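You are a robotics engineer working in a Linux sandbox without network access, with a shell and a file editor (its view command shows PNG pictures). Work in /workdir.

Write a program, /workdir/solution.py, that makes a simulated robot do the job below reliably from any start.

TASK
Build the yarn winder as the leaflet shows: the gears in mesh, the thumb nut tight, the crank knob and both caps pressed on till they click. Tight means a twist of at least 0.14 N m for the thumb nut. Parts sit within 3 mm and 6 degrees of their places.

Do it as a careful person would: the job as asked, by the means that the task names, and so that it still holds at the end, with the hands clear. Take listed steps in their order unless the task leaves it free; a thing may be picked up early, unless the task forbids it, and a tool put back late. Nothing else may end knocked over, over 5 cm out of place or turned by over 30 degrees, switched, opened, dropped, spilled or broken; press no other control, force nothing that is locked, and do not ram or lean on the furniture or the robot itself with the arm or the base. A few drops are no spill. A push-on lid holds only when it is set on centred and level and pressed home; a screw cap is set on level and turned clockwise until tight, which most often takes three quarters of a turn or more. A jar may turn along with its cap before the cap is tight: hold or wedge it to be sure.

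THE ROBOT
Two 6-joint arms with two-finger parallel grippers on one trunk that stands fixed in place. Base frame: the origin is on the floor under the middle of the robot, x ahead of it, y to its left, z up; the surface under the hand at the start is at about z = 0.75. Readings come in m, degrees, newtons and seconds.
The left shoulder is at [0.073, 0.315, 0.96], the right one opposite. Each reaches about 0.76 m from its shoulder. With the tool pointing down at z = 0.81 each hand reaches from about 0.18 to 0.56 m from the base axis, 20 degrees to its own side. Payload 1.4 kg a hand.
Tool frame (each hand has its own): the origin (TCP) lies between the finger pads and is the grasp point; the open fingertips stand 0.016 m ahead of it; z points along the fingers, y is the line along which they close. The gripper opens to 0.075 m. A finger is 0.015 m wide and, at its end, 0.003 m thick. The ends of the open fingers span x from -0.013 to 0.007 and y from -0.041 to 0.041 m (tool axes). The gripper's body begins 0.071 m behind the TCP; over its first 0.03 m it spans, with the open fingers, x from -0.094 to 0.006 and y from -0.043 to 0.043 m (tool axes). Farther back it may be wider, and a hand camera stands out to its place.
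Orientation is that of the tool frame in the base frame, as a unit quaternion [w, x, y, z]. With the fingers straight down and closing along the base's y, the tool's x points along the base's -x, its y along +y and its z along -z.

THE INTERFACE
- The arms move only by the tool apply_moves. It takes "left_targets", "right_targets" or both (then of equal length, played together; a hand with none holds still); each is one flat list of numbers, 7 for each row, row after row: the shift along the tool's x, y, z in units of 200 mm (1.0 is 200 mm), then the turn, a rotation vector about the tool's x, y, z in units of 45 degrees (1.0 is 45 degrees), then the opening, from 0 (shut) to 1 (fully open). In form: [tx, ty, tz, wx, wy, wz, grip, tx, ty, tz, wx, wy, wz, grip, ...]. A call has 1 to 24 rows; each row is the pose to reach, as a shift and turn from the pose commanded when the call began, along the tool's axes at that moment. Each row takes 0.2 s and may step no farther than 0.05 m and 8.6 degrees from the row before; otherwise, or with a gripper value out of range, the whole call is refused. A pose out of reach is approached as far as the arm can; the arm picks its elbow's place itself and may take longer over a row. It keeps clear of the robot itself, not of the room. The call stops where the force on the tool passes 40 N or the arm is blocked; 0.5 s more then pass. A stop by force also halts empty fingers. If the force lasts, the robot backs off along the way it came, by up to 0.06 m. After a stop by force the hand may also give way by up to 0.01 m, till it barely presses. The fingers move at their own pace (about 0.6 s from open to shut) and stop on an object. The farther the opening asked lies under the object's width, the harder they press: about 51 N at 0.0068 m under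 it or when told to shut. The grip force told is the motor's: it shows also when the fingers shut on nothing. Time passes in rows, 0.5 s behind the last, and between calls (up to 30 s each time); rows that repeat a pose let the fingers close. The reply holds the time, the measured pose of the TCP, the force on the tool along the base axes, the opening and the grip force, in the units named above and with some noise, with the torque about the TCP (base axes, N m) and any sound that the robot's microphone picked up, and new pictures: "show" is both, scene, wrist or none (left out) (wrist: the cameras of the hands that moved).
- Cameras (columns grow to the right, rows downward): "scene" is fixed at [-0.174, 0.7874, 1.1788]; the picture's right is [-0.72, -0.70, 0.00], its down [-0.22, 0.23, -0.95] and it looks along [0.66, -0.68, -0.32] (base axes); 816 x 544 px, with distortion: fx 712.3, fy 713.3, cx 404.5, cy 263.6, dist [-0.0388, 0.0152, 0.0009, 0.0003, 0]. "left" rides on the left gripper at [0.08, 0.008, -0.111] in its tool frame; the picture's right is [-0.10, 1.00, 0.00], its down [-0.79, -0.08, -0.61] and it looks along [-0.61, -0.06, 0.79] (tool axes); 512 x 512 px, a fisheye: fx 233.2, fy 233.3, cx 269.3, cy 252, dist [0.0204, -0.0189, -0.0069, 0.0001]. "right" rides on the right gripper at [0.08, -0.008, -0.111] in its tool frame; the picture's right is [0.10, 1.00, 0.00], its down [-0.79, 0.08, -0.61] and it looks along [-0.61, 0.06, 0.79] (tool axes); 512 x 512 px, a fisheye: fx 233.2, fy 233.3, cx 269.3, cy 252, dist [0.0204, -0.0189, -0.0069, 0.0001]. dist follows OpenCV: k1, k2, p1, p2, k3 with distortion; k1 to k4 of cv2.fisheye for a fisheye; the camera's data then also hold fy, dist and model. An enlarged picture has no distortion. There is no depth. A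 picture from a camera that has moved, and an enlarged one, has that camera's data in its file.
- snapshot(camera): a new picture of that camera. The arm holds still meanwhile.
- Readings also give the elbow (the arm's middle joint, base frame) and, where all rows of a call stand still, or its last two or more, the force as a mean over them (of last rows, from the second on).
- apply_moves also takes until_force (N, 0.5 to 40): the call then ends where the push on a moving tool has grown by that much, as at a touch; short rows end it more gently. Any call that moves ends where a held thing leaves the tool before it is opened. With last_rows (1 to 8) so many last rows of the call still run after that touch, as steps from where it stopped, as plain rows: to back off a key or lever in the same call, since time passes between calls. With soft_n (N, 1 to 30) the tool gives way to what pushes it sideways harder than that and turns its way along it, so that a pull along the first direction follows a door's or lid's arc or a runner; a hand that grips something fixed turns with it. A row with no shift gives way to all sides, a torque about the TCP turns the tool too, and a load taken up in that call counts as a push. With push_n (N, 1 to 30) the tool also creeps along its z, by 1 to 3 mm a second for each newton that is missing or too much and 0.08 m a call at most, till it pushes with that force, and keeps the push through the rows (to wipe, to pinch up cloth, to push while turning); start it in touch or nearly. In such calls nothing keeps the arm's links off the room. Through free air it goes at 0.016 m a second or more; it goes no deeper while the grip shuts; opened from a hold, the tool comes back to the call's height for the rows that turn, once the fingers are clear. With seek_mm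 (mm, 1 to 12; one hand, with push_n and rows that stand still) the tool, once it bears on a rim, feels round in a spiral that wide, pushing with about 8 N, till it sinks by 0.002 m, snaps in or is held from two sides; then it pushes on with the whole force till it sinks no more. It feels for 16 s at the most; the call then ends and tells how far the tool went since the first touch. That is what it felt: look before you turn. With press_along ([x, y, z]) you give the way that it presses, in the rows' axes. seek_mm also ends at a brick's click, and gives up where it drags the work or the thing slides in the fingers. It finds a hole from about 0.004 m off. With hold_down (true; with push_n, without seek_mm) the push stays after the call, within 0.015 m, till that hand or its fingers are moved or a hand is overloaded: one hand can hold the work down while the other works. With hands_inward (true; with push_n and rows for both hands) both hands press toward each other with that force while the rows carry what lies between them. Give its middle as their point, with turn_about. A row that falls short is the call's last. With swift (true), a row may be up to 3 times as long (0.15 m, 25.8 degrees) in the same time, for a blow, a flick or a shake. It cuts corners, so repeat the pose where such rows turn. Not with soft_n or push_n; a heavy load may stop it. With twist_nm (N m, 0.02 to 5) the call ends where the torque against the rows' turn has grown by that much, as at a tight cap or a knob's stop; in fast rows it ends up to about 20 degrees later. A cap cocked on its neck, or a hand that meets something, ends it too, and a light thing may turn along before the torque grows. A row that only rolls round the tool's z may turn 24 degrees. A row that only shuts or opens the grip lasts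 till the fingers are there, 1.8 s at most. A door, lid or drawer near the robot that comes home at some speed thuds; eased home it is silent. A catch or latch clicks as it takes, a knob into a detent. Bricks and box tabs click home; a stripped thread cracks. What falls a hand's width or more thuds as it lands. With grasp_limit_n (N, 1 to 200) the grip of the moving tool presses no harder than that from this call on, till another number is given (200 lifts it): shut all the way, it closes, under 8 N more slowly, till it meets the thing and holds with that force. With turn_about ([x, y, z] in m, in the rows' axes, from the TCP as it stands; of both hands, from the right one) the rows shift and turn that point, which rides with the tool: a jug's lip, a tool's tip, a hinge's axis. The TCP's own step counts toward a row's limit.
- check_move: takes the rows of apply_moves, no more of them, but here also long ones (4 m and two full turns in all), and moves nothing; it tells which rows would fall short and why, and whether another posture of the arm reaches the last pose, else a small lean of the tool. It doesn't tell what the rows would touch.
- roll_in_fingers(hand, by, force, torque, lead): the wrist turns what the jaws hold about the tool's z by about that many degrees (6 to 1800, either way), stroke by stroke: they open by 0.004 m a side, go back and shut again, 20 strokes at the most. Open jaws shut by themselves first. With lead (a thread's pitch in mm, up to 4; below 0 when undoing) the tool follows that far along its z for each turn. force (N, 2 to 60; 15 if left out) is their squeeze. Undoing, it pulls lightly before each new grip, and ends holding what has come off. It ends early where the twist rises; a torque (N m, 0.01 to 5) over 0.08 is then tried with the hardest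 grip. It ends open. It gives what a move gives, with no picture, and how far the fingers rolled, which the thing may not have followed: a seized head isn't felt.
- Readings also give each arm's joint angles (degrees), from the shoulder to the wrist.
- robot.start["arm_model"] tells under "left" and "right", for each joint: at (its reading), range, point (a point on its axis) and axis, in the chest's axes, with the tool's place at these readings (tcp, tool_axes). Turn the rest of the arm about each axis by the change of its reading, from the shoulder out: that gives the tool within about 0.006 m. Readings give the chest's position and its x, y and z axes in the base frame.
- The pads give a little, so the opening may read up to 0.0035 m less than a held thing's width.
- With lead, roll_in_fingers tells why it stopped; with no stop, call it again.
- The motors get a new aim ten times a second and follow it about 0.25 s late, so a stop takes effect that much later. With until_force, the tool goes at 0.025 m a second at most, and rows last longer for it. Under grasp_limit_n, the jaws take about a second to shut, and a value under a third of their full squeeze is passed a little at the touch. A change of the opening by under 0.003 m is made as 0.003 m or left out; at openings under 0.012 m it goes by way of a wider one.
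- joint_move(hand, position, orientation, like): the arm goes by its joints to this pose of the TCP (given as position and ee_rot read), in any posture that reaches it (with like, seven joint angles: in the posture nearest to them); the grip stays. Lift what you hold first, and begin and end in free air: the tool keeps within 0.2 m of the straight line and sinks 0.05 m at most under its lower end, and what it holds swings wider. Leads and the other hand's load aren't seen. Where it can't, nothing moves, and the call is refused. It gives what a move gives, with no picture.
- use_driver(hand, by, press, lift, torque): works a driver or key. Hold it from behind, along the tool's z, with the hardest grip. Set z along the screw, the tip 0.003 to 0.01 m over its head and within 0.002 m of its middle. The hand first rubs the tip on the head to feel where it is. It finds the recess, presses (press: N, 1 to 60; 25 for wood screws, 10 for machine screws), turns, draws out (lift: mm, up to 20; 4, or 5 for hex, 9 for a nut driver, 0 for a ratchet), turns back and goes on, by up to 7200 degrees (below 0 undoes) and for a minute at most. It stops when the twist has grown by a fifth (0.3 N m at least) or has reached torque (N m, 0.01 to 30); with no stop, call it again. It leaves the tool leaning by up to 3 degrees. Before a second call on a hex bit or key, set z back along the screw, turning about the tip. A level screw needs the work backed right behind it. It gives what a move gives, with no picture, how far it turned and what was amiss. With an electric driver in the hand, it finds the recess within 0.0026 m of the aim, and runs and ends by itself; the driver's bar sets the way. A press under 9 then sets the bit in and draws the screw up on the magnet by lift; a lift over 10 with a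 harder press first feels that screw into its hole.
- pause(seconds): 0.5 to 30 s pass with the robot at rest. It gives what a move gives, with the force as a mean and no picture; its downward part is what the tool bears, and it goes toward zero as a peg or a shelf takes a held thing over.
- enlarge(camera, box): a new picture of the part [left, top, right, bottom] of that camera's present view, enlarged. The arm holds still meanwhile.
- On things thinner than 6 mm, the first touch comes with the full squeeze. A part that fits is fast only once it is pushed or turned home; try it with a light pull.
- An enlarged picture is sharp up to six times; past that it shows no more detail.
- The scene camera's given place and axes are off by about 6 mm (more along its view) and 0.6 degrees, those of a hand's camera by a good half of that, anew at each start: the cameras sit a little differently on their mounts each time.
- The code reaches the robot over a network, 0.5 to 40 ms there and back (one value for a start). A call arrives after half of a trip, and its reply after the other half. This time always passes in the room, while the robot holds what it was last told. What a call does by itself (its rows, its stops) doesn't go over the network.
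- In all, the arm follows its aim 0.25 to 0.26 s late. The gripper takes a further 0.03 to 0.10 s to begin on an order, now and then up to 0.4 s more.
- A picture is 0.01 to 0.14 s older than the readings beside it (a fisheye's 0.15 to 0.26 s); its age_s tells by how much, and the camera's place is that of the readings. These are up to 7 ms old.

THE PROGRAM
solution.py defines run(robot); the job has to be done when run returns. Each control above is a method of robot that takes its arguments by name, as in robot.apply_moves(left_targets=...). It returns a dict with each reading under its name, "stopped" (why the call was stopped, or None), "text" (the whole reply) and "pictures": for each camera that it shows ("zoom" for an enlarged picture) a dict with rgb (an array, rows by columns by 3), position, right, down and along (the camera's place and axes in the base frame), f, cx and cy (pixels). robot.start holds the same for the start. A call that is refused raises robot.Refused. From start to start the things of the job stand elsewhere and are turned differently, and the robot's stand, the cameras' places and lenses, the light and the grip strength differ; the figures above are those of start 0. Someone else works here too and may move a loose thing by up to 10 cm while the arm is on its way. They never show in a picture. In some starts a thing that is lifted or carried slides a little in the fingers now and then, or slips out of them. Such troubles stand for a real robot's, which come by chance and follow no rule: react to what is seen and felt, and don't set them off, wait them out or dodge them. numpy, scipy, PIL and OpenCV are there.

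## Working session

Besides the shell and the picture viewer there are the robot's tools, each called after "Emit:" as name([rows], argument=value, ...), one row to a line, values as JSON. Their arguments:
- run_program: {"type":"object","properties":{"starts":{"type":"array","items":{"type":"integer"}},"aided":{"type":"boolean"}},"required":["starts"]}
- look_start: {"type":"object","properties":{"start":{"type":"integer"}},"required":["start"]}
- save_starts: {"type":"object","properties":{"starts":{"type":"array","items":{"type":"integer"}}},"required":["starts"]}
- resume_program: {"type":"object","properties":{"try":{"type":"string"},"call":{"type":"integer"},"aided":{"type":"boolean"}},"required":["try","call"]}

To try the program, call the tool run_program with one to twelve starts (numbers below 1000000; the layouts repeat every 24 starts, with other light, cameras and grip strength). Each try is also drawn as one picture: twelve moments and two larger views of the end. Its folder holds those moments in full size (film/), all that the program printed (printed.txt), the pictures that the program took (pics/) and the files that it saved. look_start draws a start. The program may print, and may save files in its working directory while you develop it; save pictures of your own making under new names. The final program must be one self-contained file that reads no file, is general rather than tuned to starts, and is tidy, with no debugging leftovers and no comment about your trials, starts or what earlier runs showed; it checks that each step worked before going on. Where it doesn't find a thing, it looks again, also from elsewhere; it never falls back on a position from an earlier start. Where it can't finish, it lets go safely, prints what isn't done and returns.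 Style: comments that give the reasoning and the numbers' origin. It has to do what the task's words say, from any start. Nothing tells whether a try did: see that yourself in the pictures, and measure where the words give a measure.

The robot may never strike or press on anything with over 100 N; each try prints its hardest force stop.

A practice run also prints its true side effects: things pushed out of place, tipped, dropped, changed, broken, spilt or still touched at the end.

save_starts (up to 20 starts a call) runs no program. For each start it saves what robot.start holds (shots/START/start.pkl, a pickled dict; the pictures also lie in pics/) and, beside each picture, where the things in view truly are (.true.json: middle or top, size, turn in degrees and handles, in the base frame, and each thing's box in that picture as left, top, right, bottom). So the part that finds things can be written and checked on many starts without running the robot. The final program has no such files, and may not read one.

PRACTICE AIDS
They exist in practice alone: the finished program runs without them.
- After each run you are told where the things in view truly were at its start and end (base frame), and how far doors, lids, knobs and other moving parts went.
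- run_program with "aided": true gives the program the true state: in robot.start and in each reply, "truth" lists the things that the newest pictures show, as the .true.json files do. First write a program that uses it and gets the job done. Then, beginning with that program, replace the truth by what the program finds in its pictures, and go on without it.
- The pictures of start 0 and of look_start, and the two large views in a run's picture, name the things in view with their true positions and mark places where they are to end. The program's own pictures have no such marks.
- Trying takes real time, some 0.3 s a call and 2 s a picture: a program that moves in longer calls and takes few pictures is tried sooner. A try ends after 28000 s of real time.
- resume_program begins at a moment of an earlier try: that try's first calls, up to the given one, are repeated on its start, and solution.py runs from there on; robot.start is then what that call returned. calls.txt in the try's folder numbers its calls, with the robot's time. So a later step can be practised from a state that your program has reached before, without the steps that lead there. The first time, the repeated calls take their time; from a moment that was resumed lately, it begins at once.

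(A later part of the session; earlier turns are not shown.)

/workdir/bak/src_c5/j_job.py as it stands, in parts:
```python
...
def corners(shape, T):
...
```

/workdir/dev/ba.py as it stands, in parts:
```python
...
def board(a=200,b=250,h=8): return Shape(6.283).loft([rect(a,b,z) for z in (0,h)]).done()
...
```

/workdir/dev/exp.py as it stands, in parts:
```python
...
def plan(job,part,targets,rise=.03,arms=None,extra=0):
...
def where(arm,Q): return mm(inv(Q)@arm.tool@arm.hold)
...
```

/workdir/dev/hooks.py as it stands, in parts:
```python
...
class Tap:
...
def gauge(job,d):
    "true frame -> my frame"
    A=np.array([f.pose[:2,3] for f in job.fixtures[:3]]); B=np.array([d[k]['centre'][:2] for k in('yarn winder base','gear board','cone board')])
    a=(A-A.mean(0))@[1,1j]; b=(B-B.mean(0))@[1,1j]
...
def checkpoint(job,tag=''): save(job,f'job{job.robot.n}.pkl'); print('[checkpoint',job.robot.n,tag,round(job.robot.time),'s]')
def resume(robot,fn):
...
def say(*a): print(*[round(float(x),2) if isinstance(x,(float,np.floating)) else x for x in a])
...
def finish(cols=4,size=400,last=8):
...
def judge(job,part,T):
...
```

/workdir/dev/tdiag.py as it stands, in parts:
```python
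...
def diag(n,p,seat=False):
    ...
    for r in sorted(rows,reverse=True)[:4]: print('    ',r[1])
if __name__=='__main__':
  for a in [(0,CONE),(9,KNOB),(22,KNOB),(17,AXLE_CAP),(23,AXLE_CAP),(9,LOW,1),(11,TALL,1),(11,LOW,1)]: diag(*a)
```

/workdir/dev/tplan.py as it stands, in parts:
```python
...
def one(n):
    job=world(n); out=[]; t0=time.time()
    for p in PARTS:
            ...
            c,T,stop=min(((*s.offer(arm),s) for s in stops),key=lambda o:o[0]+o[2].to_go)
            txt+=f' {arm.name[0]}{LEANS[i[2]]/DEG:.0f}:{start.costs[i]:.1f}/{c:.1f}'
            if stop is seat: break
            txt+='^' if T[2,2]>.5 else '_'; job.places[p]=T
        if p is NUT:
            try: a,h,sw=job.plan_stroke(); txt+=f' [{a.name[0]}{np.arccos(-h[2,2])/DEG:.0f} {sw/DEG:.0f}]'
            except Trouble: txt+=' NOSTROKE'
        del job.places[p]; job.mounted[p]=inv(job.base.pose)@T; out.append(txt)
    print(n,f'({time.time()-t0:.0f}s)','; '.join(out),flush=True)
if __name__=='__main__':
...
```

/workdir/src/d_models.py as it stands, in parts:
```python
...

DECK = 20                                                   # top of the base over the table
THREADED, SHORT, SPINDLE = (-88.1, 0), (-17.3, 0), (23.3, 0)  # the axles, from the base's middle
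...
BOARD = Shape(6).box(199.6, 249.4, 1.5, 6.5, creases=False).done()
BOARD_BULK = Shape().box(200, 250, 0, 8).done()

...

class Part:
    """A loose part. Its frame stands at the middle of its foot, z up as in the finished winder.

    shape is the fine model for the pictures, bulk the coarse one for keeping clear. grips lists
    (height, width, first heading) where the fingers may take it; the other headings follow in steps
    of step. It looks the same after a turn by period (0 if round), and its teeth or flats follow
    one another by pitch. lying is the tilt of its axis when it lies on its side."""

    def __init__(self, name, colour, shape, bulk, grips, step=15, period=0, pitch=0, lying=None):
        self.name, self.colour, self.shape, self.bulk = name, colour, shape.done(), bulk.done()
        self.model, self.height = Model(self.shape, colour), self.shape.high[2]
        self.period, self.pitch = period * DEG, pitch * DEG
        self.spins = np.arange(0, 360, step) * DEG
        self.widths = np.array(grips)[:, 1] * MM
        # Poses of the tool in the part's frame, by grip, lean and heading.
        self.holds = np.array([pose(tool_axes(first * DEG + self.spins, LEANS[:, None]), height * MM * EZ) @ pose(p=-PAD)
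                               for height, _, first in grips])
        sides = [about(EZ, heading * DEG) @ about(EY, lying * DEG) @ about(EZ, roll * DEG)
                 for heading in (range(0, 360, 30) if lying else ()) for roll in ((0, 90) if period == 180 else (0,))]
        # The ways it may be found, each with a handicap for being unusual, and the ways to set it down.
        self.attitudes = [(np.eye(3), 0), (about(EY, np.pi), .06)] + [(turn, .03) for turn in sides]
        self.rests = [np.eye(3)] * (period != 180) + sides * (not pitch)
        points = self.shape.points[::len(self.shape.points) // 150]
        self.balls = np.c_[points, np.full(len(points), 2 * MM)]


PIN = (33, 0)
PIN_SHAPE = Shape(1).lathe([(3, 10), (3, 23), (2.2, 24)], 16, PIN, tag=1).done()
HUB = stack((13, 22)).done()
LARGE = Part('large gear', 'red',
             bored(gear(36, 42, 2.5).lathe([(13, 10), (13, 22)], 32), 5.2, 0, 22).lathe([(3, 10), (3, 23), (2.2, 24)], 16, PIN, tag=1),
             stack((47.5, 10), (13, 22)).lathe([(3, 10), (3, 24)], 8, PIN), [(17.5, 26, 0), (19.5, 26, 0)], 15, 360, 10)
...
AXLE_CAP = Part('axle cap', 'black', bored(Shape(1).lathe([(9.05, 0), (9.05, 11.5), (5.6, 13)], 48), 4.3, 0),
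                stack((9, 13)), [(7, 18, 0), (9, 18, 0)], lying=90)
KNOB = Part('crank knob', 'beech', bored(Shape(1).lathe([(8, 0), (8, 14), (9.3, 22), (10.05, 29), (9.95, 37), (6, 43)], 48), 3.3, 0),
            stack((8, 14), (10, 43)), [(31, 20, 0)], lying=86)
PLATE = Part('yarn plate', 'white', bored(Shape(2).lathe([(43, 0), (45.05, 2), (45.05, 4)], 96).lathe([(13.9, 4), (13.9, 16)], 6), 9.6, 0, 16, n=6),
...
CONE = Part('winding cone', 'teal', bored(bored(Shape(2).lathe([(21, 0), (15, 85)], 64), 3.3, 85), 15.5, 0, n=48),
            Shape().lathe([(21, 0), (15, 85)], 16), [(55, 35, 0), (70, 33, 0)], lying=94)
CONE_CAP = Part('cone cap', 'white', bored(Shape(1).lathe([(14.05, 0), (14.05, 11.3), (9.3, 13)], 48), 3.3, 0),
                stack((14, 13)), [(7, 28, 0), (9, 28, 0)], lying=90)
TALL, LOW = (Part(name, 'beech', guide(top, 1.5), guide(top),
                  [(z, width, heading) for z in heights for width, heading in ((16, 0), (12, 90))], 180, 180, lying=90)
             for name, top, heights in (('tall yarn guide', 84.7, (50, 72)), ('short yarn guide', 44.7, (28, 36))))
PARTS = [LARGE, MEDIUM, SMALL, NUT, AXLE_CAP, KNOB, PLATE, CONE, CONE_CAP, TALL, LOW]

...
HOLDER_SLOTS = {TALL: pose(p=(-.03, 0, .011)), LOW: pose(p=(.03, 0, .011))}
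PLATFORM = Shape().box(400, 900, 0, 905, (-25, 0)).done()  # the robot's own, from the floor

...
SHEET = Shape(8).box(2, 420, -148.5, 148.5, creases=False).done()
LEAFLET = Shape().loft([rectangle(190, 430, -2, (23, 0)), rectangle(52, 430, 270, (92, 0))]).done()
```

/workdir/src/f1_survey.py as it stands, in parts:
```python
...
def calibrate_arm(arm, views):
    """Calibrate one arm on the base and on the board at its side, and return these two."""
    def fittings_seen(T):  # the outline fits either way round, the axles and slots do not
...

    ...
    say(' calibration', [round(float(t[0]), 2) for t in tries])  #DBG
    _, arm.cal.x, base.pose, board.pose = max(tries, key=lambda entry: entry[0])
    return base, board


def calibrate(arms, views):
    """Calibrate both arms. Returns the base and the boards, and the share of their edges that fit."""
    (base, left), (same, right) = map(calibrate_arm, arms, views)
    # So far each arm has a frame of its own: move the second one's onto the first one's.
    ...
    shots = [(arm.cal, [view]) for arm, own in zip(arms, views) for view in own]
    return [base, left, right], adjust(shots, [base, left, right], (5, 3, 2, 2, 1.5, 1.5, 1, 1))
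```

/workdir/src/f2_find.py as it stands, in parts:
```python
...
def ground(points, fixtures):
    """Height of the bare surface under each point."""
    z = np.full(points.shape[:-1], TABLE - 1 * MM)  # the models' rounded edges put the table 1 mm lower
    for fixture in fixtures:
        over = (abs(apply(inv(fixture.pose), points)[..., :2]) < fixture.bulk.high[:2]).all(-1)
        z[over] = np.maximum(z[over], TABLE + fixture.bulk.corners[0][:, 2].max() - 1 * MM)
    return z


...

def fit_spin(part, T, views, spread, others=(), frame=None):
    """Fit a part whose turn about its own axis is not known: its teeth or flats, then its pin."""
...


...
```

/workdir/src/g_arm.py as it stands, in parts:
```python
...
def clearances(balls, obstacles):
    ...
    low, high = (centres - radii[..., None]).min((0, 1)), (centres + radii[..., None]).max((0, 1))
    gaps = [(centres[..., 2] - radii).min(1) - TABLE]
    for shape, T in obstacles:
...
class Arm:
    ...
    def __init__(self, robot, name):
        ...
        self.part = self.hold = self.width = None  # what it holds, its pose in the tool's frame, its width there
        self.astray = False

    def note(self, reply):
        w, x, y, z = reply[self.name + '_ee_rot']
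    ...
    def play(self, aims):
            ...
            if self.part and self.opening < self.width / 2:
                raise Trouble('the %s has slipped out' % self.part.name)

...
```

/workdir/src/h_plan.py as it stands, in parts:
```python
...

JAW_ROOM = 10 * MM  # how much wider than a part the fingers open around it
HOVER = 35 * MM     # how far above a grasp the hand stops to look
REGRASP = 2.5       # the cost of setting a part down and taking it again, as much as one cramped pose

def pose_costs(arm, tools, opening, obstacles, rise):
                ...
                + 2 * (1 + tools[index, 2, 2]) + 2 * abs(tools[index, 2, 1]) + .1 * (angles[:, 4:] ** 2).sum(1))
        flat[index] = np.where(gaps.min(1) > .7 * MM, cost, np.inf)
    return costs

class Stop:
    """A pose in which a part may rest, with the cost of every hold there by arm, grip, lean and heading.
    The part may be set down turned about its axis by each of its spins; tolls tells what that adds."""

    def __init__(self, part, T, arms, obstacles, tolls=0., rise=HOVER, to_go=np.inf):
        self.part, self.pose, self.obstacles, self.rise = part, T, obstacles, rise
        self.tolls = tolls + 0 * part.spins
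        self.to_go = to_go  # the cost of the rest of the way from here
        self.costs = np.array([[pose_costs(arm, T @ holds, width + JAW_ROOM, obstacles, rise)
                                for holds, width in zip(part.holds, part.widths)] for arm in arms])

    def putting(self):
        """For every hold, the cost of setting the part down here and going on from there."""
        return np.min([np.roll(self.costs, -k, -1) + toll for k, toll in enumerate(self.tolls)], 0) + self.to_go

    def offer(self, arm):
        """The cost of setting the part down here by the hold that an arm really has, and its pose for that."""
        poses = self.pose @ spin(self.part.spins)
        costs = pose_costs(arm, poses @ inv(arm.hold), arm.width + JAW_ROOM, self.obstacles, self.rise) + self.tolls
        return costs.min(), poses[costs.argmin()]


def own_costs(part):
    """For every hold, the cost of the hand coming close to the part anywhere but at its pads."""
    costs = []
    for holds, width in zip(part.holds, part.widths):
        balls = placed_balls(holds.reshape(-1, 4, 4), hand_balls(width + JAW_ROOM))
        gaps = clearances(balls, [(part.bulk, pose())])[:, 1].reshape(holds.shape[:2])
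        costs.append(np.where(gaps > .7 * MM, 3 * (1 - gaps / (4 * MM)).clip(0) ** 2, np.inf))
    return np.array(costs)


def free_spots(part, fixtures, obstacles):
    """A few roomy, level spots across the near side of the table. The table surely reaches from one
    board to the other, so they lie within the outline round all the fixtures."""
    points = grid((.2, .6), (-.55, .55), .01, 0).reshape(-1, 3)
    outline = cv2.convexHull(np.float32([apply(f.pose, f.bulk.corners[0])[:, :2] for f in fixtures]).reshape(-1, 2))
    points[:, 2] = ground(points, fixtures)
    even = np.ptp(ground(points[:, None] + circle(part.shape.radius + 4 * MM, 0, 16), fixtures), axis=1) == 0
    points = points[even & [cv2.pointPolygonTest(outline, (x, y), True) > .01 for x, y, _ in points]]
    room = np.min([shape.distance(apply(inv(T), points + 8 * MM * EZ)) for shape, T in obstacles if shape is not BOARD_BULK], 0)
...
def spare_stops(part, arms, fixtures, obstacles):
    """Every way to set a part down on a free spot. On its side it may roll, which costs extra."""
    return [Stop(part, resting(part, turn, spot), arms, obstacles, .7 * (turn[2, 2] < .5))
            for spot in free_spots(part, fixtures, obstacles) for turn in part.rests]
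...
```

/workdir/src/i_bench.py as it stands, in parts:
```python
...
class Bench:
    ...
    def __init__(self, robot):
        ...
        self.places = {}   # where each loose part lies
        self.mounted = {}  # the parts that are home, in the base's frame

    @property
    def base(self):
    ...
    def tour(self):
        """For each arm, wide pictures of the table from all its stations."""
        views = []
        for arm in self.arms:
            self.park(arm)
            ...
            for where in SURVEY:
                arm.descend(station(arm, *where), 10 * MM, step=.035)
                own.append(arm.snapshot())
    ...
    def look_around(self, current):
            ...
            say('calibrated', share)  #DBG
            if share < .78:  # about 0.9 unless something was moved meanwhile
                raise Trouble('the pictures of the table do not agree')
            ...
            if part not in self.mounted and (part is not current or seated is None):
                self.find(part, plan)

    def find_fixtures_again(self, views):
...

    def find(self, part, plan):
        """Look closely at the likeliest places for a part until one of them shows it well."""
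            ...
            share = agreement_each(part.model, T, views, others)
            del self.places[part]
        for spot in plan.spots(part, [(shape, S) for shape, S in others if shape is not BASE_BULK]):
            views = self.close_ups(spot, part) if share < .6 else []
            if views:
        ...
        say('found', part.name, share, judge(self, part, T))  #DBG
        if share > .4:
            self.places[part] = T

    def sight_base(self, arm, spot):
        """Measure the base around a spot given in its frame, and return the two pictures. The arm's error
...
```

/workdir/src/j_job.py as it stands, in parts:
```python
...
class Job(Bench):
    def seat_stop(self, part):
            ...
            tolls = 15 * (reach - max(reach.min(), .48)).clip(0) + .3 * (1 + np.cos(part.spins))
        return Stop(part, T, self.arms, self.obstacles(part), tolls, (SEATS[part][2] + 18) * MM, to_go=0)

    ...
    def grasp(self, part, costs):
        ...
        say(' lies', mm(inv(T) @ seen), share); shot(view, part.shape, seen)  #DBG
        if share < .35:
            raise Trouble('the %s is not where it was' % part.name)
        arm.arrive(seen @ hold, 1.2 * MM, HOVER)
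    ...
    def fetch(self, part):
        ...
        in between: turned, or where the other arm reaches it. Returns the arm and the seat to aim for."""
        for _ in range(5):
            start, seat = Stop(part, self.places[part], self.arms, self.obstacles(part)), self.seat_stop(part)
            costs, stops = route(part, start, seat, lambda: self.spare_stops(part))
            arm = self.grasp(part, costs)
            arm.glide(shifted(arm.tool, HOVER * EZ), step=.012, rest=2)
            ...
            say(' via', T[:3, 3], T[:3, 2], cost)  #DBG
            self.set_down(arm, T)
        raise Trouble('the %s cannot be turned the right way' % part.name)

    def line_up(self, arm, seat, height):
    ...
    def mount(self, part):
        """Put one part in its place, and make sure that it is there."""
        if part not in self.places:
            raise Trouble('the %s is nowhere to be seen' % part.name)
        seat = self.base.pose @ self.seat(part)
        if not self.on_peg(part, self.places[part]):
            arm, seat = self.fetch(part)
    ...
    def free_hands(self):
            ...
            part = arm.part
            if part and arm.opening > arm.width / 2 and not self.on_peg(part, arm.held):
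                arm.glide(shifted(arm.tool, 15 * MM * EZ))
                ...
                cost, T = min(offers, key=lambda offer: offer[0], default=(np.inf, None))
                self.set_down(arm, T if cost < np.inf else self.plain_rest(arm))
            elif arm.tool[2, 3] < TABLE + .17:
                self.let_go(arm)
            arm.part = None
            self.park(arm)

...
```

View /workdir/m0.png

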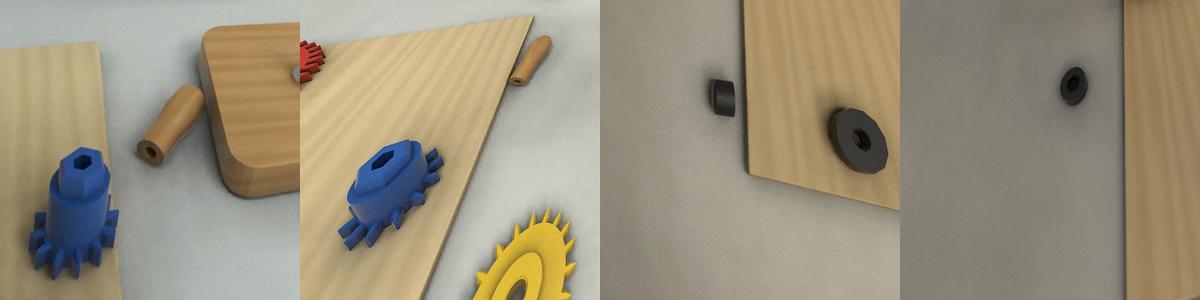

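```bash
cd /workdir && python3 - <<'EOF'
s=open('src/d_models.py').read()
old=s[s.index("class Part:"):s.index("PIN = (33, 0)")]
new='''class Part:
    """A loose part. Its frame stands at the middle of its foot, z up as in the finished winder.

    shape is the fine model for the pictures, bulk the coarse one for keeping clear. grips lists
    (height, width, first heading) where the fingers may take it; the other headings follow in steps
    of step. It looks the same after a turn by period (0 if round), and its teeth or flats follow
    one another by pitch. lying is the tilt of its axis when it lies on its side."""

    def __init__(self, name, colour, shape, bulk, grips, step=15, period=0, pitch=0, lying=None):
        self.name, self.colour, self.shape, self.bulk = name, colour, shape.done(), bulk.done()
        self.model, self.height = Model(self.shape, colour), self.shape.high[2]
        self.period, self.pitch = period * DEG, pitch * DEG
        self.spins = np.arange(0, 360, step) * DEG
        # What lies flat on the table may only leave room for the very tips of the fingers.
        grips = np.array([(*grip, shy) for shy in ((0, 2.5) if lying else (0,)) for grip in grips])
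        self.widths, self.shy = grips[:, 1] * MM, grips[:, 3] * MM
        # Poses of the tool in the part's frame, by grip, lean and heading.
        self.holds = np.array([pose(tool_axes(first * DEG + self.spins, LEANS[:, None]), height * MM * EZ)
                               @ pose(p=-PAD - shy * MM * EZ) for height, _, first, shy in grips])
        sides = [about(EZ, heading * DEG) @ about(EY, lying * DEG) @ about(EZ, roll * DEG)
                 for heading in (range(0, 360, 30) if lying else ()) for roll in ((0, 90) if period == 180 else (pitch / 2,))]
        # The ways it may be found, each with a handicap for being unusual, and the ways to set it down.
        self.attitudes = [(np.eye(3), 0), (about(EY, np.pi), .06)] + [(turn, .03) for turn in sides]
        self.rests = [np.eye(3)] * (period != 180) + sides
        # A squat part rights itself when it is let go a few steps of lean off.
        self.slants = np.array([0, 1, -1, 2, -2] if lying and self.height < 15 * MM else [0])
        points = self.shape.points[::len(self.shape.points) // 150]
        self.balls = np.c_[points, np.full(len(points), 2 * MM)]


'''
s=s.replace(old,new)
s=s.replace("stack((8, 14), (10, 43)), [(31, 20, 0)], lying=86)","stack((8, 14), (10, 43)), [(32, 20, 0), (22, 18.8, 0), (9, 16, 0)], lying=86)")
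s=s.replace("stack((9, 13)), [(7, 18, 0), (9, 18, 0)], lying=90)","stack((9, 13)), [(4.5, 18, 0), (8, 18, 0)], lying=90)")
s=s.replace("stack((14, 13)), [(7, 28, 0), (9, 28, 0)], lying=90)","stack((14, 13)), [(4.5, 28, 0), (8, 28, 0)], lying=90)")
s=s.replace("[(55, 35, 0), (70, 33, 0)], lying=94)","[(35, 37.5, 0), (55, 35, 0), (70, 33, 0)], lying=94)")
s=s.replace("(('tall yarn guide', 84.7, (50, 72)), ('short yarn guide', 44.7, (28, 36))))","(('tall yarn guide', 84.7, (55, 77)), ('short yarn guide', 44.7, (28, 38))))")
s=s.replace("PARTS = [LARGE, MEDIUM, SMALL, NUT, AXLE_CAP, KNOB, PLATE, CONE, CONE_CAP, TALL, LOW]","# In the leaflet's order. Its last step takes both guides; the short one goes first, while there is room.\nPARTS = [LARGE, MEDIUM, SMALL, NUT, AXLE_CAP, KNOB, PLATE, CONE, CONE_CAP, LOW, TALL]")
s=s.replace("PLATFORM = Shape().box(400, 900, 0, 905, (-25, 0)).done()  # the robot's own, from the floor","PLATFORM = Shape().box(400, 900, 0, 858, (-35, 0)).box(300, 900, 858, 1100, (-45, 0)).done()  # the robot's own, from the floor")
s=s.replace("LEAFLET = Shape().loft([rectangle(190, 430, -2, (23, 0)), rectangle(52, 430, 270, (92, 0))]).done()","LEAFLET = Shape().loft([rectangle(190, 426, -2, (25, 0)), rectangle(52, 426, 270, (94, 0))]).done()")
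s=s.replace("BOARD_BULK = Shape().box(200, 250, 0, 8).done()","BOARD_BULK = Shape().box(200, 250, 0, 7).done()")
s=s.replace("DECK = 20                                                   # top of the base over the table","FLOOR = TABLE - 1 * MM  # the wood's rounded edges make the models stand this much too high\nDECK = 20                                                   # top of the base over the table")
open('src/d_models.py','w').write(s)

s=open('src/f2_find.py').read()
s=s.replace("z = np.full(points.shape[:-1], TABLE - 1 * MM)  # the models' rounded edges put the table 1 mm lower","z = np.full(points.shape[:-1], FLOOR)")
s=s.replace("TABLE + fixture.bulk.corners[0][:, 2].max() - 1 * MM)","TABLE + fixture.bulk.corners[0][:, 2].max())")
s=s.replace('''def fit_spin(''','''def settled(part, T, fixtures):
    """A measured pose, set down on the surface if it is only a little above or below it."""
    lowest = min(apply(T, part.shape.hull), key=lambda point: point[2])
    lift = ground(lowest[None], fixtures)[0] - lowest[2]
    return shifted(T, lift * EZ) if abs(lift) < 3 * MM else T


def fit_spin(''')
open('src/f2_find.py','w').write(s)

s=open('src/g_arm.py').read()
s=s.replace("gaps = [(centres[..., 2] - radii).min(1) - TABLE]","gaps = [(centres[..., 2] - radii).min(1) - FLOOR]")
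open('src/g_arm.py','w').write(s)

s=open('src/h_plan.py').read()
s=s.replace("JAW_ROOM = 10 * MM ","JAW_ROOM = 8 * MM  ")
old=s[s.index("class Stop:"):s.index("def free_spots")]
new='''class Stop:
    """A pose in which a part may rest, with the cost of every hold there by arm, grip, lean and heading.
    The part may be set down turned about its axis by each of its spins, for which tolls tells the extra
    cost, and leaning by each of the slants."""

    def __init__(self, part, T, arms, obstacles, tolls=0., rise=HOVER, slants=(0,)):
        self.part, self.pose, self.obstacles, self.rise, self.slants = part, T, obstacles, rise, slants
        self.tolls = tolls + 0 * part.spins
        self.to_go = 0.  # the cost of the rest of the way from here
        self.costs = np.array([[pose_costs(arm, T @ holds, width + JAW_ROOM, obstacles, rise)
                                for holds, width in zip(part.holds, part.widths)] for arm in arms])

    def putting(self):
        """For every hold, the cost of setting the part down here and going on from there."""
        costs = np.min([np.roll(self.costs, -k, 3) + toll for k, toll in enumerate(self.tolls)], 0)
        costs = np.pad(costs, ((0, 0), (0, 0), (2, 2), (0, 0)), constant_values=np.inf)
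        return np.min([np.roll(costs, k, 2)[:, :, 2:-2] + SLANT * abs(k) for k in self.slants], 0) + self.to_go

    def offer(self, arm):
        """The cost of setting the part down here by the hold that an arm really has, and its pose for that."""
        slants = np.array(self.slants)[:, None]
        tipped = pose(p=PAD) @ pose(about(EY, slants * 10 * DEG)) @ pose(p=-PAD)
        upright = self.pose @ spin(self.part.spins)
        poses = upright @ inv(arm.hold) @ tipped @ arm.hold
        lift = apply(upright, self.part.bulk.hull)[..., 2].min(-1) - apply(poses, self.part.bulk.hull)[..., 2].min(-1)
        poses = shifted(poses, lift[..., None] * EZ)
        costs = pose_costs(arm, poses @ inv(arm.hold), arm.width + JAW_ROOM, self.obstacles, self.rise)
        costs += self.tolls + SLANT * abs(slants)
        return costs.min(), poses.reshape(-1, 4, 4)[costs.argmin()]


def own_costs(part):
    """For every hold, the cost of being shallow, and of the hand coming close to the part but at its pads."""
    costs = []
    for holds, width, shy in zip(part.holds, part.widths, part.shy):
        balls = placed_balls(holds.reshape(-1, 4, 4), hand_balls(width + JAW_ROOM))
        gaps = clearances(balls, [(part.bulk, pose())])[:, 1].reshape(holds.shape[:2])
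        costs.append(np.where(gaps > .7 * MM, 3 * (1 - gaps / (3.5 * MM)).clip(0) ** 2 + 1.5 * (shy > 0), np.inf))
    return np.array(costs)


'''
s=s.replace(old,new)
s=s.replace("REGRASP = 2.5 ","SLANT = .6          # the cost of letting a part go while it leans by 10 degrees\nREGRASP = 2.5 ")
s=s.replace("obstacles, .7 * (turn[2, 2] < .5))","obstacles, .7 * (turn[2, 2] < .5), slants=part.slants)")
s=s.replace("gaps.min(1) > .7 * MM, cost","gaps.min(1) > .3 * MM, cost")
open('src/h_plan.py','w').write(s)
s=open('src/j_job.py').read()
s=s.replace("(SEATS[part][2] + 18) * MM, to_go=0)","(SEATS[part][2] + 18) * MM)")
open('src/j_job.py','w').write(s)
s=open('src/i_bench.py').read()
s=s.replace('''        if share > .4:
            self.places[part] = T
''','''        if share > .4:
            self.places[part] = settled(part, T, self.fixtures)
''')
open('src/i_bench.py','w').write(s)
s=open('dev/tplan.py').read()
s=s.replace("job=world(n); out=[]","job=world(n); job.places={p:settled(p,T,job.fixtures) for p,T in job.places.items()}; out=[]")
s=s.replace("job.places[p]=T\n","job.places[p]=stop.pose\n").replace("{LEANS[i[2]]/DEG:.0f}:","{i[1]}|{LEANS[i[2]]/DEG:.0f}:")
s=s.replace("del job.places[p]; job.mounted[p]=inv(job.base.pose)@T; out.append(txt)","del job.places[p]; job.mounted[p]=inv(job.base.pose)@T\n        if 'FAIL' in txt or k or costs.min()>4 or p is NUT: out.append(txt)")
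open('dev/tplan.py','w').write(s)
EOF
export OMP_NUM_THREADS=1; python3 dev/tplan.py 2>&1 | grep -v Warn
```

```text
1 (7s) nut l1|0:0.3/0.3 [l10 150]
  try: a,h,sw=job.plan_stroke(); txt+=f' [{a.name[0]}{np.arccos(-h[2,2])/DEG:.0f} {sw/DEG:.0f}]'
2 (7s) nut l1|0:0.4/0.1 [lnan 150]
0 (24s) nut l1|30:0.9/0.7 [r40 90]; cone l3|-60:3.8/1.3
5 (13s) nut l1|10:1.2/0.3 [l10 150]; short r3|60:1.0/2.1_ l3|-50:1.5/1.0
4 (40s) nut l1|40:1.2/0.8 [r10 150]; cone r1|130:0.4/1.3_ r1|60:0.4/1.0; short r3|60:1.0/2.2_ l1|-90:0.4/1.3_ l3|60:1.5/1.2; tall r3|80:1.8/1.6_ l3|70:1.2/1.4
6 (20s) nut l1|-10:0.4/0.6 [l40 120]; short r3|60:1.0/2.1_ l1|-90:0.4/1.3_ l3|60:1.4/1.0
10 (6s) nut l1|50:1.5/1.0 [l60 60]; axle l1|60:1.9/2.2
11 (14s) nut l1|0:0.2/0.1 [l0 150]; short FAIL(pick 0.2 seat inf spots 120)
9 (28s) nut l1|20:1.2/0.4 [l10 150]; knob l0|90:1.8/1.0_ l0|70:0.6/1.4
15 (6s) nut l1|20:1.1/0.4 [l10 150]
17 (40s) nut l1|0:0.2/0.5 [l20 150]; axle l0|-50:2.1/3.8; cone r0|120:0.2/0.9_ l1|70:0.2/1.3
22 (40s) nut l1|30:1.0/0.6 [l40 120]; knob l2|100:1.4/1.8_ l0|70:0.7/1.3; cone r0|130:0.4/1.1_ l2|60:0.6/1.0
23 (14s) medium l1|0:0.0/0.0^ r1|10:0.0/0.2; nut l1|50:1.4/1.1 [r40 60]; axle l0|-130:2.2/2.4_ r1|-40:1.9/1.8
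```

```bash
cd /workdir && cat > dev/t.py <<'EOF'
exec(open('/workdir/dev/tdiag.py').read().split("if __name__")[0].replace('[:4]','[:7]'))
diag(11,LOW,1)
w=load('dev/w11.pkl'); print(gauge(w,truth(11))[:3,3],[a.cal.x[12:15] *1e3 for a in w.arms]); print(apply(w.base.pose,np.r_[CORNER_SLOT,0]*MM)*1e3)
for n in range(24):
    t=truth(n).get('yarn winder base'); T=spin(t['yaw']*DEG,t['centre']); print(n,(apply(T,np.r_[CORNER_SLOT,0]*MM)[:2]*1e3).round(),int(t['yaw']),end='; ')
EOF
export OMP_NUM_THREADS=1; python3 dev/t.py
```

```text
11 short yarn guide at [0.18 0.09 0.76] axis [0. 0. 1.] x [-0.98 -0.18  0.  ]
     l g6 lean30 h0 tilt30 side0 slack -5.5/-5.5 gap -7.9 winding cone
     l g4 lean30 h0 tilt30 side0 slack -5.5/-5.5 gap -8.6 winding cone
     l g2 lean30 h0 tilt30 side0 slack -5.2/-5.3 gap -9.1 winding cone
     l g0 lean30 h0 tilt30 side0 slack -5.2/-5.3 gap -9.9 PLATFORM
     r g7 lean30 h180 tilt30 side0 slack 43.5/41.9 gap -10.0 PLATFORM
     l g7 lean0 h0 tilt0 side0 slack 46.9/41.2 gap -10.1 PLATFORM
     r g3 lean30 h180 tilt30 side0 slack 43.4/41.9 gap -10.9 PLATFORM
[-0.01  0.   -0.  ] [array([  4.8 ,   0.94, -13.27]), array([-3.62, -0.75, -5.81])]
[184.18  91.55 750.  ]
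0 [326. 136.] 152; 1 [ 478. -127.] -98; 2 [254.  53.] -158; 3 [ 603. -123.] -53; 4 [592. -90.] 20; 5 [547. 167.] -1; 6 [489. 263.] 91; 7 [365. 159.] 130; 8 [323. 101.] 174; 9 [579.  65.] -22; 10 [ 402. -110.] -164; 11 [196.  88.] -171; 12 [480. -12.] -89; 13 [ 448. -179.] -107; 14 [364.  71.] 153; 15 [515. -17.] -89; 16 [349. -15.] 147; 17 [ 517. -175.] -87; 18 [422. 166.] 111; 19 [ 560. -102.] -87; 20 [521.  90.] -22; 21 [290. 100.] 178; 22 [ 572. -133.] -93; 23 [ 367. -143.] -176; 
```

```bash
cd /workdir
python3 - <<'EOF'
s=open('src/i_bench.py').read()
old=s[s.index("    def find(self, part, plan):"):s.index("    def sight_base(")]
new='''    def find(self, part, spots=()):
        """Look closely where a part is expected, then at the spots, until one place shows it well."""
        T, share, others = self.places.get(part), 0, self.blinds(part)
        for spot in ([] if T is None else [None]) + list(spots):
            if share > .6:
                break
            expected, spot = spot is None, apply(T, part.shape.middle) if spot is None else spot
            views = self.close_ups(spot, part)
            if views and expected:
                T = part.model.fit(T, views, within(1.5, 1.5), others)[0]
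                share = agreement_each(part.model, T, views, others)
            if views and share <= .6:
                T, share = max((T, share), recognise(part, spot, views, self.fixtures, others), key=lambda found: found[1])
        say('found', part.name, share, judge(self, part, T))  #DBG
        self.places.pop(part, None)
        if share > .35:
            self.places[part] = settled(part, T, self.fixtures)

'''
s=s.replace(old,new)
s=s.replace("                self.find(part, plan)\n","                self.find(part, plan.spots(part, [thing for thing in self.blinds(part) if thing[0] is not BASE_BULK]))\n")
s=s.replace('''        """For each arm, wide pictures of the table from all its stations."""
        views = []
''','''        """For each arm, wide pictures of the table from all its stations, which differ from tour to tour."""
        views, change = [], np.multiply((-.01, .03, .01, 12, -4, 0), (0, 1, -1)[self.tours % 3])
        self.tours += 1
''')
s=s.replace("station(arm, *where), 10 * MM","station(arm, *where + change), 10 * MM")
s=s.replace("        self.mounted = {}  # the parts that are home, in the base's frame\n","        self.mounted = {}  # the parts that are home, in the base's frame\n        self.tours = 0\n")
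s=s.replace("if share < .78:  # about 0.9 unless something was moved meanwhile","if share < .87 - .05 * self.tours:  # about 0.9 unless something was moved meanwhile")
open('src/i_bench.py','w').write(s)

s=open('src/f1_survey.py').read()
s=s.replace('''    """Calibrate one arm on the base and on the board at its side, and return these two."""''','''    """Calibrate one arm on the base and the board at its side. Returns these, and how well they fit."""''')
s=s.replace('''    _, arm.cal.x, base.pose, board.pose = max(tries, key=lambda entry: entry[0])
    return base, board''','''    share, arm.cal.x, base.pose, board.pose = max(tries, key=lambda entry: entry[0])
    return base, board, share''')
s=s.replace("(base, left), (same, right) = map","(base, left, first), (same, right, second) = map")
s=s.replace("return [base, left, right], adjust(shots, [base, left, right], (5, 3, 2, 2, 1.5, 1.5, 1, 1))","return [base, left, right], min(first, second, adjust(shots, [base, left, right], (5, 3, 2, 2, 1.5, 1.5, 1, 1)))")
open('src/f1_survey.py','w').write(s)

s=open('src/g_arm.py').read()
s=s.replace('''                raise Trouble('the %s has slipped out' % self.part.name)''','''                part, self.part = self.part, None
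                raise Trouble('the %s has slipped out' % part.name)''')
s=s.replace("        self.astray = False\n\n    def note","        self.origin = None  # where it took that from\n        self.astray = False\n\n    def note")
open('src/g_arm.py','w').write(s)

s=open('src/j_job.py').read()
s=s.replace("        if share < .35:\n            raise Trouble('the %s is not where it was'","        if share < .2:\n            raise Trouble('the %s is not where it was'")
s=s.replace("        del self.places[part]\n        return arm\n","        arm.origin = self.places.pop(part)\n        return arm\n")
s=s.replace("            self.set_down(arm, T)\n        raise","            self.set_down(arm, T)\n            self.find(part)\n        raise")
s=s.replace("        for _ in range(5):\n            start, seat","        for _ in range(5):\n            if part not in self.places:\n                raise Trouble('the %s is nowhere to be seen' % part.name)\n            start, seat")
s=s.replace('''        if part not in self.places:
            raise Trouble('the %s is nowhere to be seen' % part.name)
        seat = self.base.pose @ self.seat(part)
        if not self.on_peg(part, self.places[part]):''','''        seat = self.base.pose @ self.seat(part)
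        if part not in self.places or not self.on_peg(part, self.places[part]):''')
s=s.replace("self.plain_rest(arm)","arm.origin").replace("if part and arm.opening > arm.width / 2 and not self.on_peg(part, arm.held):","if part and not self.on_peg(part, arm.held):")
s=s.replace("            elif arm.tool[2, 3] < TABLE + .17:\n                self.let_go(arm)\n            arm.part = None\n","            elif part or arm.tool[2, 3] < TABLE + .17:\n                self.let_go(arm)\n")
open('src/j_job.py','w').write(s)
EOF
cat > dev/p1.py <<'EOF'
STRICT=False; ATTEMPTS=3
RESUME=None
def run(robot):
    import traceback
    if RESUME: job=resume(robot,RESUME); robot=job.robot
    else: robot=Tap(robot); job=Job(robot)
    out=sys.stdout; sys.stdout=open('log.txt','w',buffering=1); err=''
    try:
        job.build(); job.free_hands()
    except Exception: err=traceback.format_exc()[-500:]; print(err); checkpoint(job,'crash')
    sys.stdout=out; finish()
    print(''.join(l for l in open('log.txt') if l.startswith('While'))[-700:]+err+'END',len(job.mounted),robot.n,round(robot.time),round(time.time()-robot.t0))
EOF
python3 dev/build.py dev/p1.py
```

```text
1906 lines
```

Emit:
run_program(starts=[3,1,2,8], aided=true)

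```text
start 3: the program ran to its end; ended at 661 s after 322 calls; force stops 0; side effects: winder base is still touched; picture: runs/028_start3/film.png
truly, at the start (base frame, m): yarn winder base middle [0.506, -0.036, 0.827], turned -53.0 degrees; large gear middle [0.567, 0.285, 0.77], turned -90.0 degrees; medium gear middle [0.493, 0.164, 0.767], turned -87.0 degrees; small gear middle [0.427, 0.173, 0.779], turned 89.0 degrees; yarn plate middle [0.439, -0.412, 0.766], turned 43.0 degrees; winding cone middle [0.592, -0.26, 0.8], turned -36.0 degrees; tall yarn guide middle [0.602, -0.326, 0.814], turned -90.0 degrees; short yarn guide middle [0.602, -0.386, 0.794], turned -90.0 degrees; thumb nut middle [0.419, 0.336, 0.765], turned 3.0 degrees; axle cap middle [0.439, 0.284, 0.764], turned -9.0 degrees; crank knob middle [0.393, 0.286, 0.768], turned 40.0 degrees; cone cap middle [0.55, -0.323, 0.764], turned -158.0 degrees; cone board middle [0.507, -0.316, 0.762], turned -90.0 degrees; gear board middle [0.505, 0.245, 0.754], turned -90.0 degrees
truly, at the end (base frame, m): yarn winder base middle [0.291, -0.353, 0.884], turned 173.0 degrees; large gear middle [0.357, -0.362, 0.813], turned 54.0 degrees; medium gear middle [0.291, -0.354, 0.837], turned -101.0 degrees; small gear middle [0.258, -0.35, 0.864], turned -72.0 degrees; yarn plate middle [0.443, -0.411, 0.766], turned 43.0 degrees; winding cone middle [0.608, -0.251, 0.8], turned -34.0 degrees; tall yarn guide middle [0.606, -0.318, 0.814], turned -89.0 degrees; short yarn guide middle [0.607, -0.384, 0.794], turned -89.0 degrees; thumb nut middle [0.419, 0.336, 0.765], turned 3.0 degrees; axle cap middle [0.439, 0.284, 0.764], turned -9.0 degrees; crank knob middle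 [0.394, 0.285, 0.767], turned -24.0 degrees; cone cap middle [0.553, -0.321, 0.764], turned -158.0 degrees; cone board middle [0.511, -0.315, 0.762], turned -89.0 degrees; gear board middle [0.505, 0.245, 0.754], turned -90.0 degrees
While fitting the small gear: the base is not where it was.
While fitting the small gear: the base is not where it was.
While fitting the small gear: the base is not where it was.
END 2 322 661 1484

start 1: the program ran to its end; ended at 1045 s after 492 calls; force stops 0; side effects: none; picture: runs/028_start1/film.png
truly, at the start (base frame, m): yarn winder base middle [0.471, 0.003, 0.827], turned -98.0 degrees; large gear middle [0.548, 0.327, 0.77], turned -38.0 degrees; medium gear middle [0.347, 0.173, 0.763], turned -112.0 degrees; small gear middle [0.522, 0.209, 0.779], turned -90.0 degrees; yarn plate middle [0.473, -0.356, 0.766], turned -20.0 degrees; winding cone middle [0.565, -0.236, 0.8], turned -58.0 degrees; tall yarn guide middle [0.567, -0.323, 0.814], turned -98.0 degrees; short yarn guide middle [0.559, -0.382, 0.794], turned -98.0 degrees; thumb nut middle [0.442, 0.256, 0.765], turned 14.0 degrees; axle cap middle [0.357, 0.335, 0.764], turned 44.0 degrees; crank knob middle [0.356, 0.242, 0.768], turned 8.0 degrees; cone cap middle [0.385, -0.237, 0.764], turned -103.0 degrees; gear board middle [0.455, 0.295, 0.754], turned -90.0 degrees; cone board middle [0.475, -0.3, 0.762], turned -98.0 degrees
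truly, at the end (base frame, m): yarn winder base middle [0.306, 0.315, 0.831], turned 5.0 degrees; large gear middle [0.223, 0.308, 0.783], turned 175.0 degrees; medium gear middle [0.293, 0.314, 0.786], turned 70.0 degrees; small gear middle [0.627, -0.088, 0.764], turned 103.0 degrees; yarn plate middle [0.473, -0.356, 0.766], turned -20.0 degrees; winding cone middle [0.565, -0.236, 0.8], turned -58.0 degrees; tall yarn guide middle [0.567, -0.323, 0.814], turned -98.0 degrees; short yarn guide middle [0.559, -0.382, 0.794], turned -98.0 degrees; thumb nut middle [0.442, 0.256, 0.765], turned 14.0 degrees; axle cap middle [0.756, 0.498, 0.756], turned 153.0 degrees; crank knob middle [0.597, 0.277, 0.76], turned 145.0 degrees; cone cap middle [0.385, -0.237, 0.764], turned -103.0 degrees; gear board middle [0.455, 0.295, 0.754], turned -90.0 degrees; cone board middle [0.475, -0.3, 0.762], turned -98.0 degrees
While fitting the medium gear: the medium gear is not where it was.
While fitting the small gear: the base is not where it was.
While fitting the small gear: the base is not where it was.
While fitting the small gear: the base is not where it was.
END 2 492 1045 1489

start 2: the program ran to its end; ended at 742 s after 360 calls; force stops 0; side effects: none; picture: runs/028_start2/film.png
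truly, at the start (base frame, m): yarn winder base middle [0.363, 0.124, 0.827], turned -158.0 degrees; large gear middle [0.471, 0.421, 0.77], turned -150.0 degrees; medium gear middle [0.291, 0.382, 0.767], turned -88.0 degrees; small gear middle [0.49, 0.28, 0.779], turned -90.0 degrees; yarn plate middle [0.377, -0.259, 0.766], turned -49.0 degrees; winding cone middle [0.477, -0.167, 0.8], turned -168.0 degrees; tall yarn guide middle [0.477, -0.217, 0.814], turned -97.0 degrees; short yarn guide middle [0.47, -0.276, 0.794], turned -97.0 degrees; thumb nut middle [0.312, 0.46, 0.757], turned 104.0 degrees; axle cap middle [0.349, 0.389, 0.764], turned -80.0 degrees; crank knob middle [0.39, 0.281, 0.768], turned -152.0 degrees; cone cap middle [0.273, -0.145, 0.764], turned 84.0 degrees; gear board middle [0.405, 0.345, 0.754], turned -90.0 degrees; cone board middle [0.384, -0.195, 0.762], turned -97.0 degrees; yarn winder leaflet middle [0.662, -0.018, 0.883], turned -88.0 degrees
truly, at the end (base frame, m): yarn winder base middle [0.316, 0.351, 0.841], turned 14.0 degrees; large gear middle [0.234, 0.333, 0.793], turned -136.0 degrees; medium gear middle [0.302, 0.349, 0.796], turned 41.0 degrees; small gear middle [0.34, 0.358, 0.812], turned 11.0 degrees; yarn plate middle [0.377, -0.259, 0.766], turned -49.0 degrees; winding cone middle [0.477, -0.167, 0.8], turned -168.0 degrees; tall yarn guide middle [0.477, -0.217, 0.814], turned -97.0 degrees; short yarn guide middle [0.47, -0.276, 0.794], turned -97.0 degrees; thumb nut middle [0.312, 0.46, 0.757], turned 104.0 degrees; crank knob middle [0.389, 0.282, 0.768], turned 144.0 degrees; cone cap middle [0.273, -0.145, 0.764], turned 84.0 degrees; gear board middle [0.405, 0.345, 0.754], turned -90.0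 degrees; cone board middle [0.384, -0.195, 0.762], turned -97.0 degrees
While fitting the small gear: the base is not where it was.
While fitting the small gear: the base is not where it was.
While fitting the small gear: the base is not where it was.
END 2 360 742 1072

start 8: the program ran to its end; ended at 707 s after 344 calls; force stops 0; side effects: winder base is still touched; picture: runs/028_start8/film.png
truly, at the start (base frame, m): yarn winder base middle [0.452, 0.113, 0.827], turned 174.0 degrees; large gear middle [0.511, 0.45, 0.77], turned -90.0 degrees; medium gear middle [0.443, 0.35, 0.767], turned -90.0 degrees; small gear middle [0.358, 0.258, 0.771], turned 156.0 degrees; yarn plate middle [0.351, -0.212, 0.766], turned -31.0 degrees; winding cone middle [0.511, -0.12, 0.8], turned 45.0 degrees; tall yarn guide middle [0.558, -0.207, 0.814], turned -84.0 degrees; short yarn guide middle [0.564, -0.266, 0.794], turned -84.0 degrees; thumb nut middle [0.433, 0.463, 0.765], turned -118.0 degrees; axle cap middle [0.357, 0.462, 0.764], turned 132.0 degrees; crank knob middle [0.368, 0.331, 0.768], turned 158.0 degrees; cone cap middle [0.503, -0.227, 0.764], turned -47.0 degrees; cone board middle [0.463, -0.206, 0.762], turned -84.0 degrees; gear board middle [0.448, 0.41, 0.754], turned -90.0 degrees
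truly, at the end (base frame, m): yarn winder base middle [0.3, 0.35, 0.882], turned 39.0 degrees; large gear middle [0.219, 0.299, 0.87], turned 41.0 degrees; medium gear middle [0.27, 0.342, 0.847], turned 167.0 degrees; small gear middle [0.305, 0.366, 0.846], turned 100.0 degrees; yarn plate middle [0.351, -0.212, 0.766], turned -31.0 degrees; winding cone middle [0.511, -0.12, 0.8], turned 45.0 degrees; tall yarn guide middle [0.558, -0.207, 0.814], turned -84.0 degrees; short yarn guide middle [0.564, -0.266, 0.794], turned -84.0 degrees; thumb nut middle [0.433, 0.463, 0.765], turned -118.0 degrees; crank knob middle [0.368, 0.332, 0.768], turned 95.0 degrees; cone cap middle [0.503, -0.227, 0.764], turned -47.0 degrees; gear board middle [0.448, 0.41, 0.754], turned -90.0 degrees; cone board middle [0.463, -0.206, 0.762], turned -84.0 degrees
While fitting the small gear: the base is not where it was.
While fitting the small gear: the base is not where it was.
While fitting the small gear: the base is not where it was.
END 2 344 707 1499
```

```bash
cd /workdir && grep -v '^found' runs/028_start3/log.txt | cut -c1-170 | tail -52; ls runs/028_start3/ov | wc -l; ls runs/028_start3/*.pkl
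```

```text
   lower 0.0 0 [ 0.6   1.92 -0.53  0.02 -0.2  -0.14] 
 base [-1.25 -0.04 -0.35] [ 0.   -0.    0.15] 0.81
 base [1.47 2.24 0.11] [-0.08  0.05 -0.12] 0.75
 inspected large gear [   0.11    0.35   -0.51    0.08   -0.   -150.02] [np.float64(0.81), np.float64(0.8), np.float64(0.69)]
[checkpoint 175 large gear 372 s]
grasp medium gear left 1 -10.0 1.62
 lies [-0.42  0.24  0.42 -0.2   0.22  0.14] 0.87
 gripped [ 0.15 -0.18 -0.31] 20.6 22.0
 held [-0.64  0.03 -0.49  0.37  0.12 -0.15] 0.91
 held [ 0.17  0.02 -0.37  0.11  0.11  0.09] 0.9
 base [-1.01 -3.09 -0.18] [-0.02 -0.04  0.02] 0.78
 mate [-0.05 -0.   -0.01 -0.03 -0.01  0.03] 0.86
   peck along/side/z [ 0.51 -1.16 -0.76] 
   peck along/side/z [ -1.47   1.78 -13.  ] 
   lower 9.0 2.5 [ 0.86 -1.63  4.38 -0.42 -0.46 -0.1 ] 
   lower 0.0 3 [ 1.64 -0.77 -1.02 -0.44 -0.3   0.  ] 
   lower 0.0 0 [ 0.69  0.15  0.45 -0.2  -0.21  0.02] 
 base [-0.79 -0.75 -0.52] [ 0.06 -0.07  0.2 ] 0.74
 base [ 0.36 -1.27 -0.6 ] [ 0.06  0.   -0.18] 0.72
 inspected medium gear [ -0.1   -0.1   -0.26  -0.14  -0.45 144.05] [np.float64(0.84), np.float64(0.83), np.float64(0.78)]
[checkpoint 204 medium gear 429 s]
grasp small gear right 1 60.0 2.03
 lies [-1.23 -0.26 -1.12  0.21  0.41  0.  ] 0.85
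 gripped [-0.86 -0.74 -0.47] 21.7 23.0
 held [-0.04 -0.02 -0.   -0.31  0.   -0.1 ] 0.8
 held [ 0.13 -0.02 -0.05 -0.05  0.13 -0.09] 0.8
 base [-0.4   1.66 -0.62] [ 0.04 -0.06  0.03] 0.77
 mate [ 0.06  0.07 -0.05 -0.02  0.01 -0.3 ] 0.75
   peck along/side/z [ 1.36 -0.29 -3.68] 
   lower 9.0 2.5 [-0.01 -0.51  9.63 -0.14  0.17 -0.09] 
   lower 14.0 0 [ 0.89 -0.1  13.18  0.37 -0.29 -0.11] 
   lower 9.0 2.5 [ 0.62 -1.27  8.87 -0.27  0.01 -0.49] 
   lower 14.0 0 [ 0.94 -0.36 12.65 -0.19 -0.04 -0.35] 
   lower 9.0 2.5 [-0.84 -0.88  7.62 -0.34  0.51  0.42] 
   lower 14.0 0 [ 0.08 -0.7  11.55 -0.12  0.23  0.17] 
   lower 9.0 2.5 [ 0.44 -2.65  7.76 -0.22  0.25 -0.82] 
   lower 14.0 0 [ 0.36 -1.35  9.83 -0.32  0.27 -0.44] 
   lower 9.0 2.5 [-1.13 -1.08  6.72 -0.14  0.57  0.67] 
   lower 0.0 3 [-1.15 -1.35 -1.55 -0.36  0.62  0.19] 
   lower 0.0 0 [ 0.23 -1.31 -0.19 -0.23  0.17 -0.16] 
 base [ 0.9  -0.54  0.68] [ 0.02  0.01 -0.16] 0.02
While fitting the small gear: the base is not where it was.
 fixture [(array([ 0.37, -0.1 ,  0.04]), np.float64(0.0)), (array([  52.27, -380.88,  -72.88]), np.float64(0.0))]
 fixture [(array([-0.16,  0.22,  0.02]), np.float64(0.72)), (array([-0.15,  0.25,  0.02]), np.float64(0.72))]
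 fixture [(array([ 2.05, -0.52,  0.33]), np.float64(0.51)), (array([ 2.06, -0.86,  0.36]), np.float64(0.51))]
 base [ 0.07 -0.12  0.  ] [ 0.  0. -0.] 0.0
While fitting the small gear: the base is not where it was.
 fixture [(array([-0.08, -0.43,  0.17]), np.float64(0.0)), (array([  78.88, -460.58,   59.18]), np.float64(0.08))]
 fixture [(array([ 0.39, -0.21,  0.04]), np.float64(0.72)), (array([ 0.4 , -0.19,  0.04]), np.float64(0.72))]
 fixture [(array([-0.35, -3.18,  0.52]), np.float64(0.56)), (array([-0.3 , -3.19,  0.49]), np.float64(0.56))]
 base [ 0.76 -1.76  0.27] [-0.   -0.   -0.11] 0.0
While fitting the small gear: the base is not where it was.
21
runs/028_start3/job175.pkl
runs/028_start3/job204.pkl
```

```bash
cd /workdir && python3 - <<'EOF'
import sys,glob; sys.path.insert(0,'dev')
from mont import mont
ov=sorted(glob.glob('runs/028_start3/ov/*.jpg')); fl=sorted(glob.glob('runs/028_start3/film/*')); print([f.split('/')[-1] for f in fl])
mont(ov[16:20],cols=4,size=380)
EOF
for n in 1 2 8; do grep -B12 -m1 'the base is not' runs/028_start$n/log.txt | cut -c1-100 | tail -6; done; sed -n '224,240p' runs/028_start3/calls.txt | cut -c1-100
```

```text
['00_0s.png', '01_27s.png', '02_51s.png', '03_93s.png', '04_118s.png', '05_151s.png', '06_191s.png', '07_241s.png', '08_301s.png', '09_424s.png', '10_526s.png', '11_661s.png']
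   lower 0.0 11 [ -1.91 -13.09  26.28  -2.86   0.89   0.24] 
   lower 0.0 15 [ -1.44 -12.3   24.65  -2.47   0.62   0.15] 
   lower 0.0 19 [  0.57 -11.86  21.73  -2.26   0.14   0.56] 
   lower 21.72 0 [ -1.05 -14.93  31.27  -2.88   0.69   0.54] 
 base [ 1.5  -1.13 -1.  ] [-0.    0.    0.18] 0.0
While fitting the small gear: the base is not where it was.
   lower 14.0 0 [-0.07 -0.07 10.34 -0.08  0.08 -0.07] 
   lower 9.0 2.5 [ 0.41 -1.51  5.64 -0.45 -0.02  0.12] 
   lower 0.0 3 [ 0.75 -1.43 -1.19 -0.46 -0.14  0.1 ] 
   lower 0.0 0 [ 0.14 -0.87 -0.47 -0.34 -0.02  0.01] 
 base [ 1.4  -1.56 -1.36] [ 0.01 -0.   -0.42] 0.0
While fitting the small gear: the base is not where it was.
   peck along/side/z [ 0.06  0.56 -8.72] 
   lower 9.0 2.5 [-0.58  0.97  6.06  0.25 -0.22  0.15] 
   lower 0.0 3 [-0.05  0.86 -0.06  0.03 -0.39 -0.14] 
   lower 0.0 0 [-1.6   0.7   0.49 -0.07  0.02 -0.22] 
 base [ 3.45 -1.36 -0.54] [-0.01  0.   -0.38] 0.0
While fitting the small gear: the base is not where it was.
224 471.4 s apply_moves
225 473.1 s apply_moves
226 474.8 s apply_moves
227 476.6 s apply_moves
228 477.9 s apply_moves
229 479.6 s apply_moves
230 481.1 s apply_moves
231 482.8 s apply_moves
232 485.7 s apply_moves
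233 488.0 s apply_moves
234 488.0 s enlarge
235 488.1 s enlarge
236 492.6 s apply_moves
237 495.1 s apply_moves
238 495.1 s snapshot
239 497.7 s apply_moves
240 497.7 s snapshot
```

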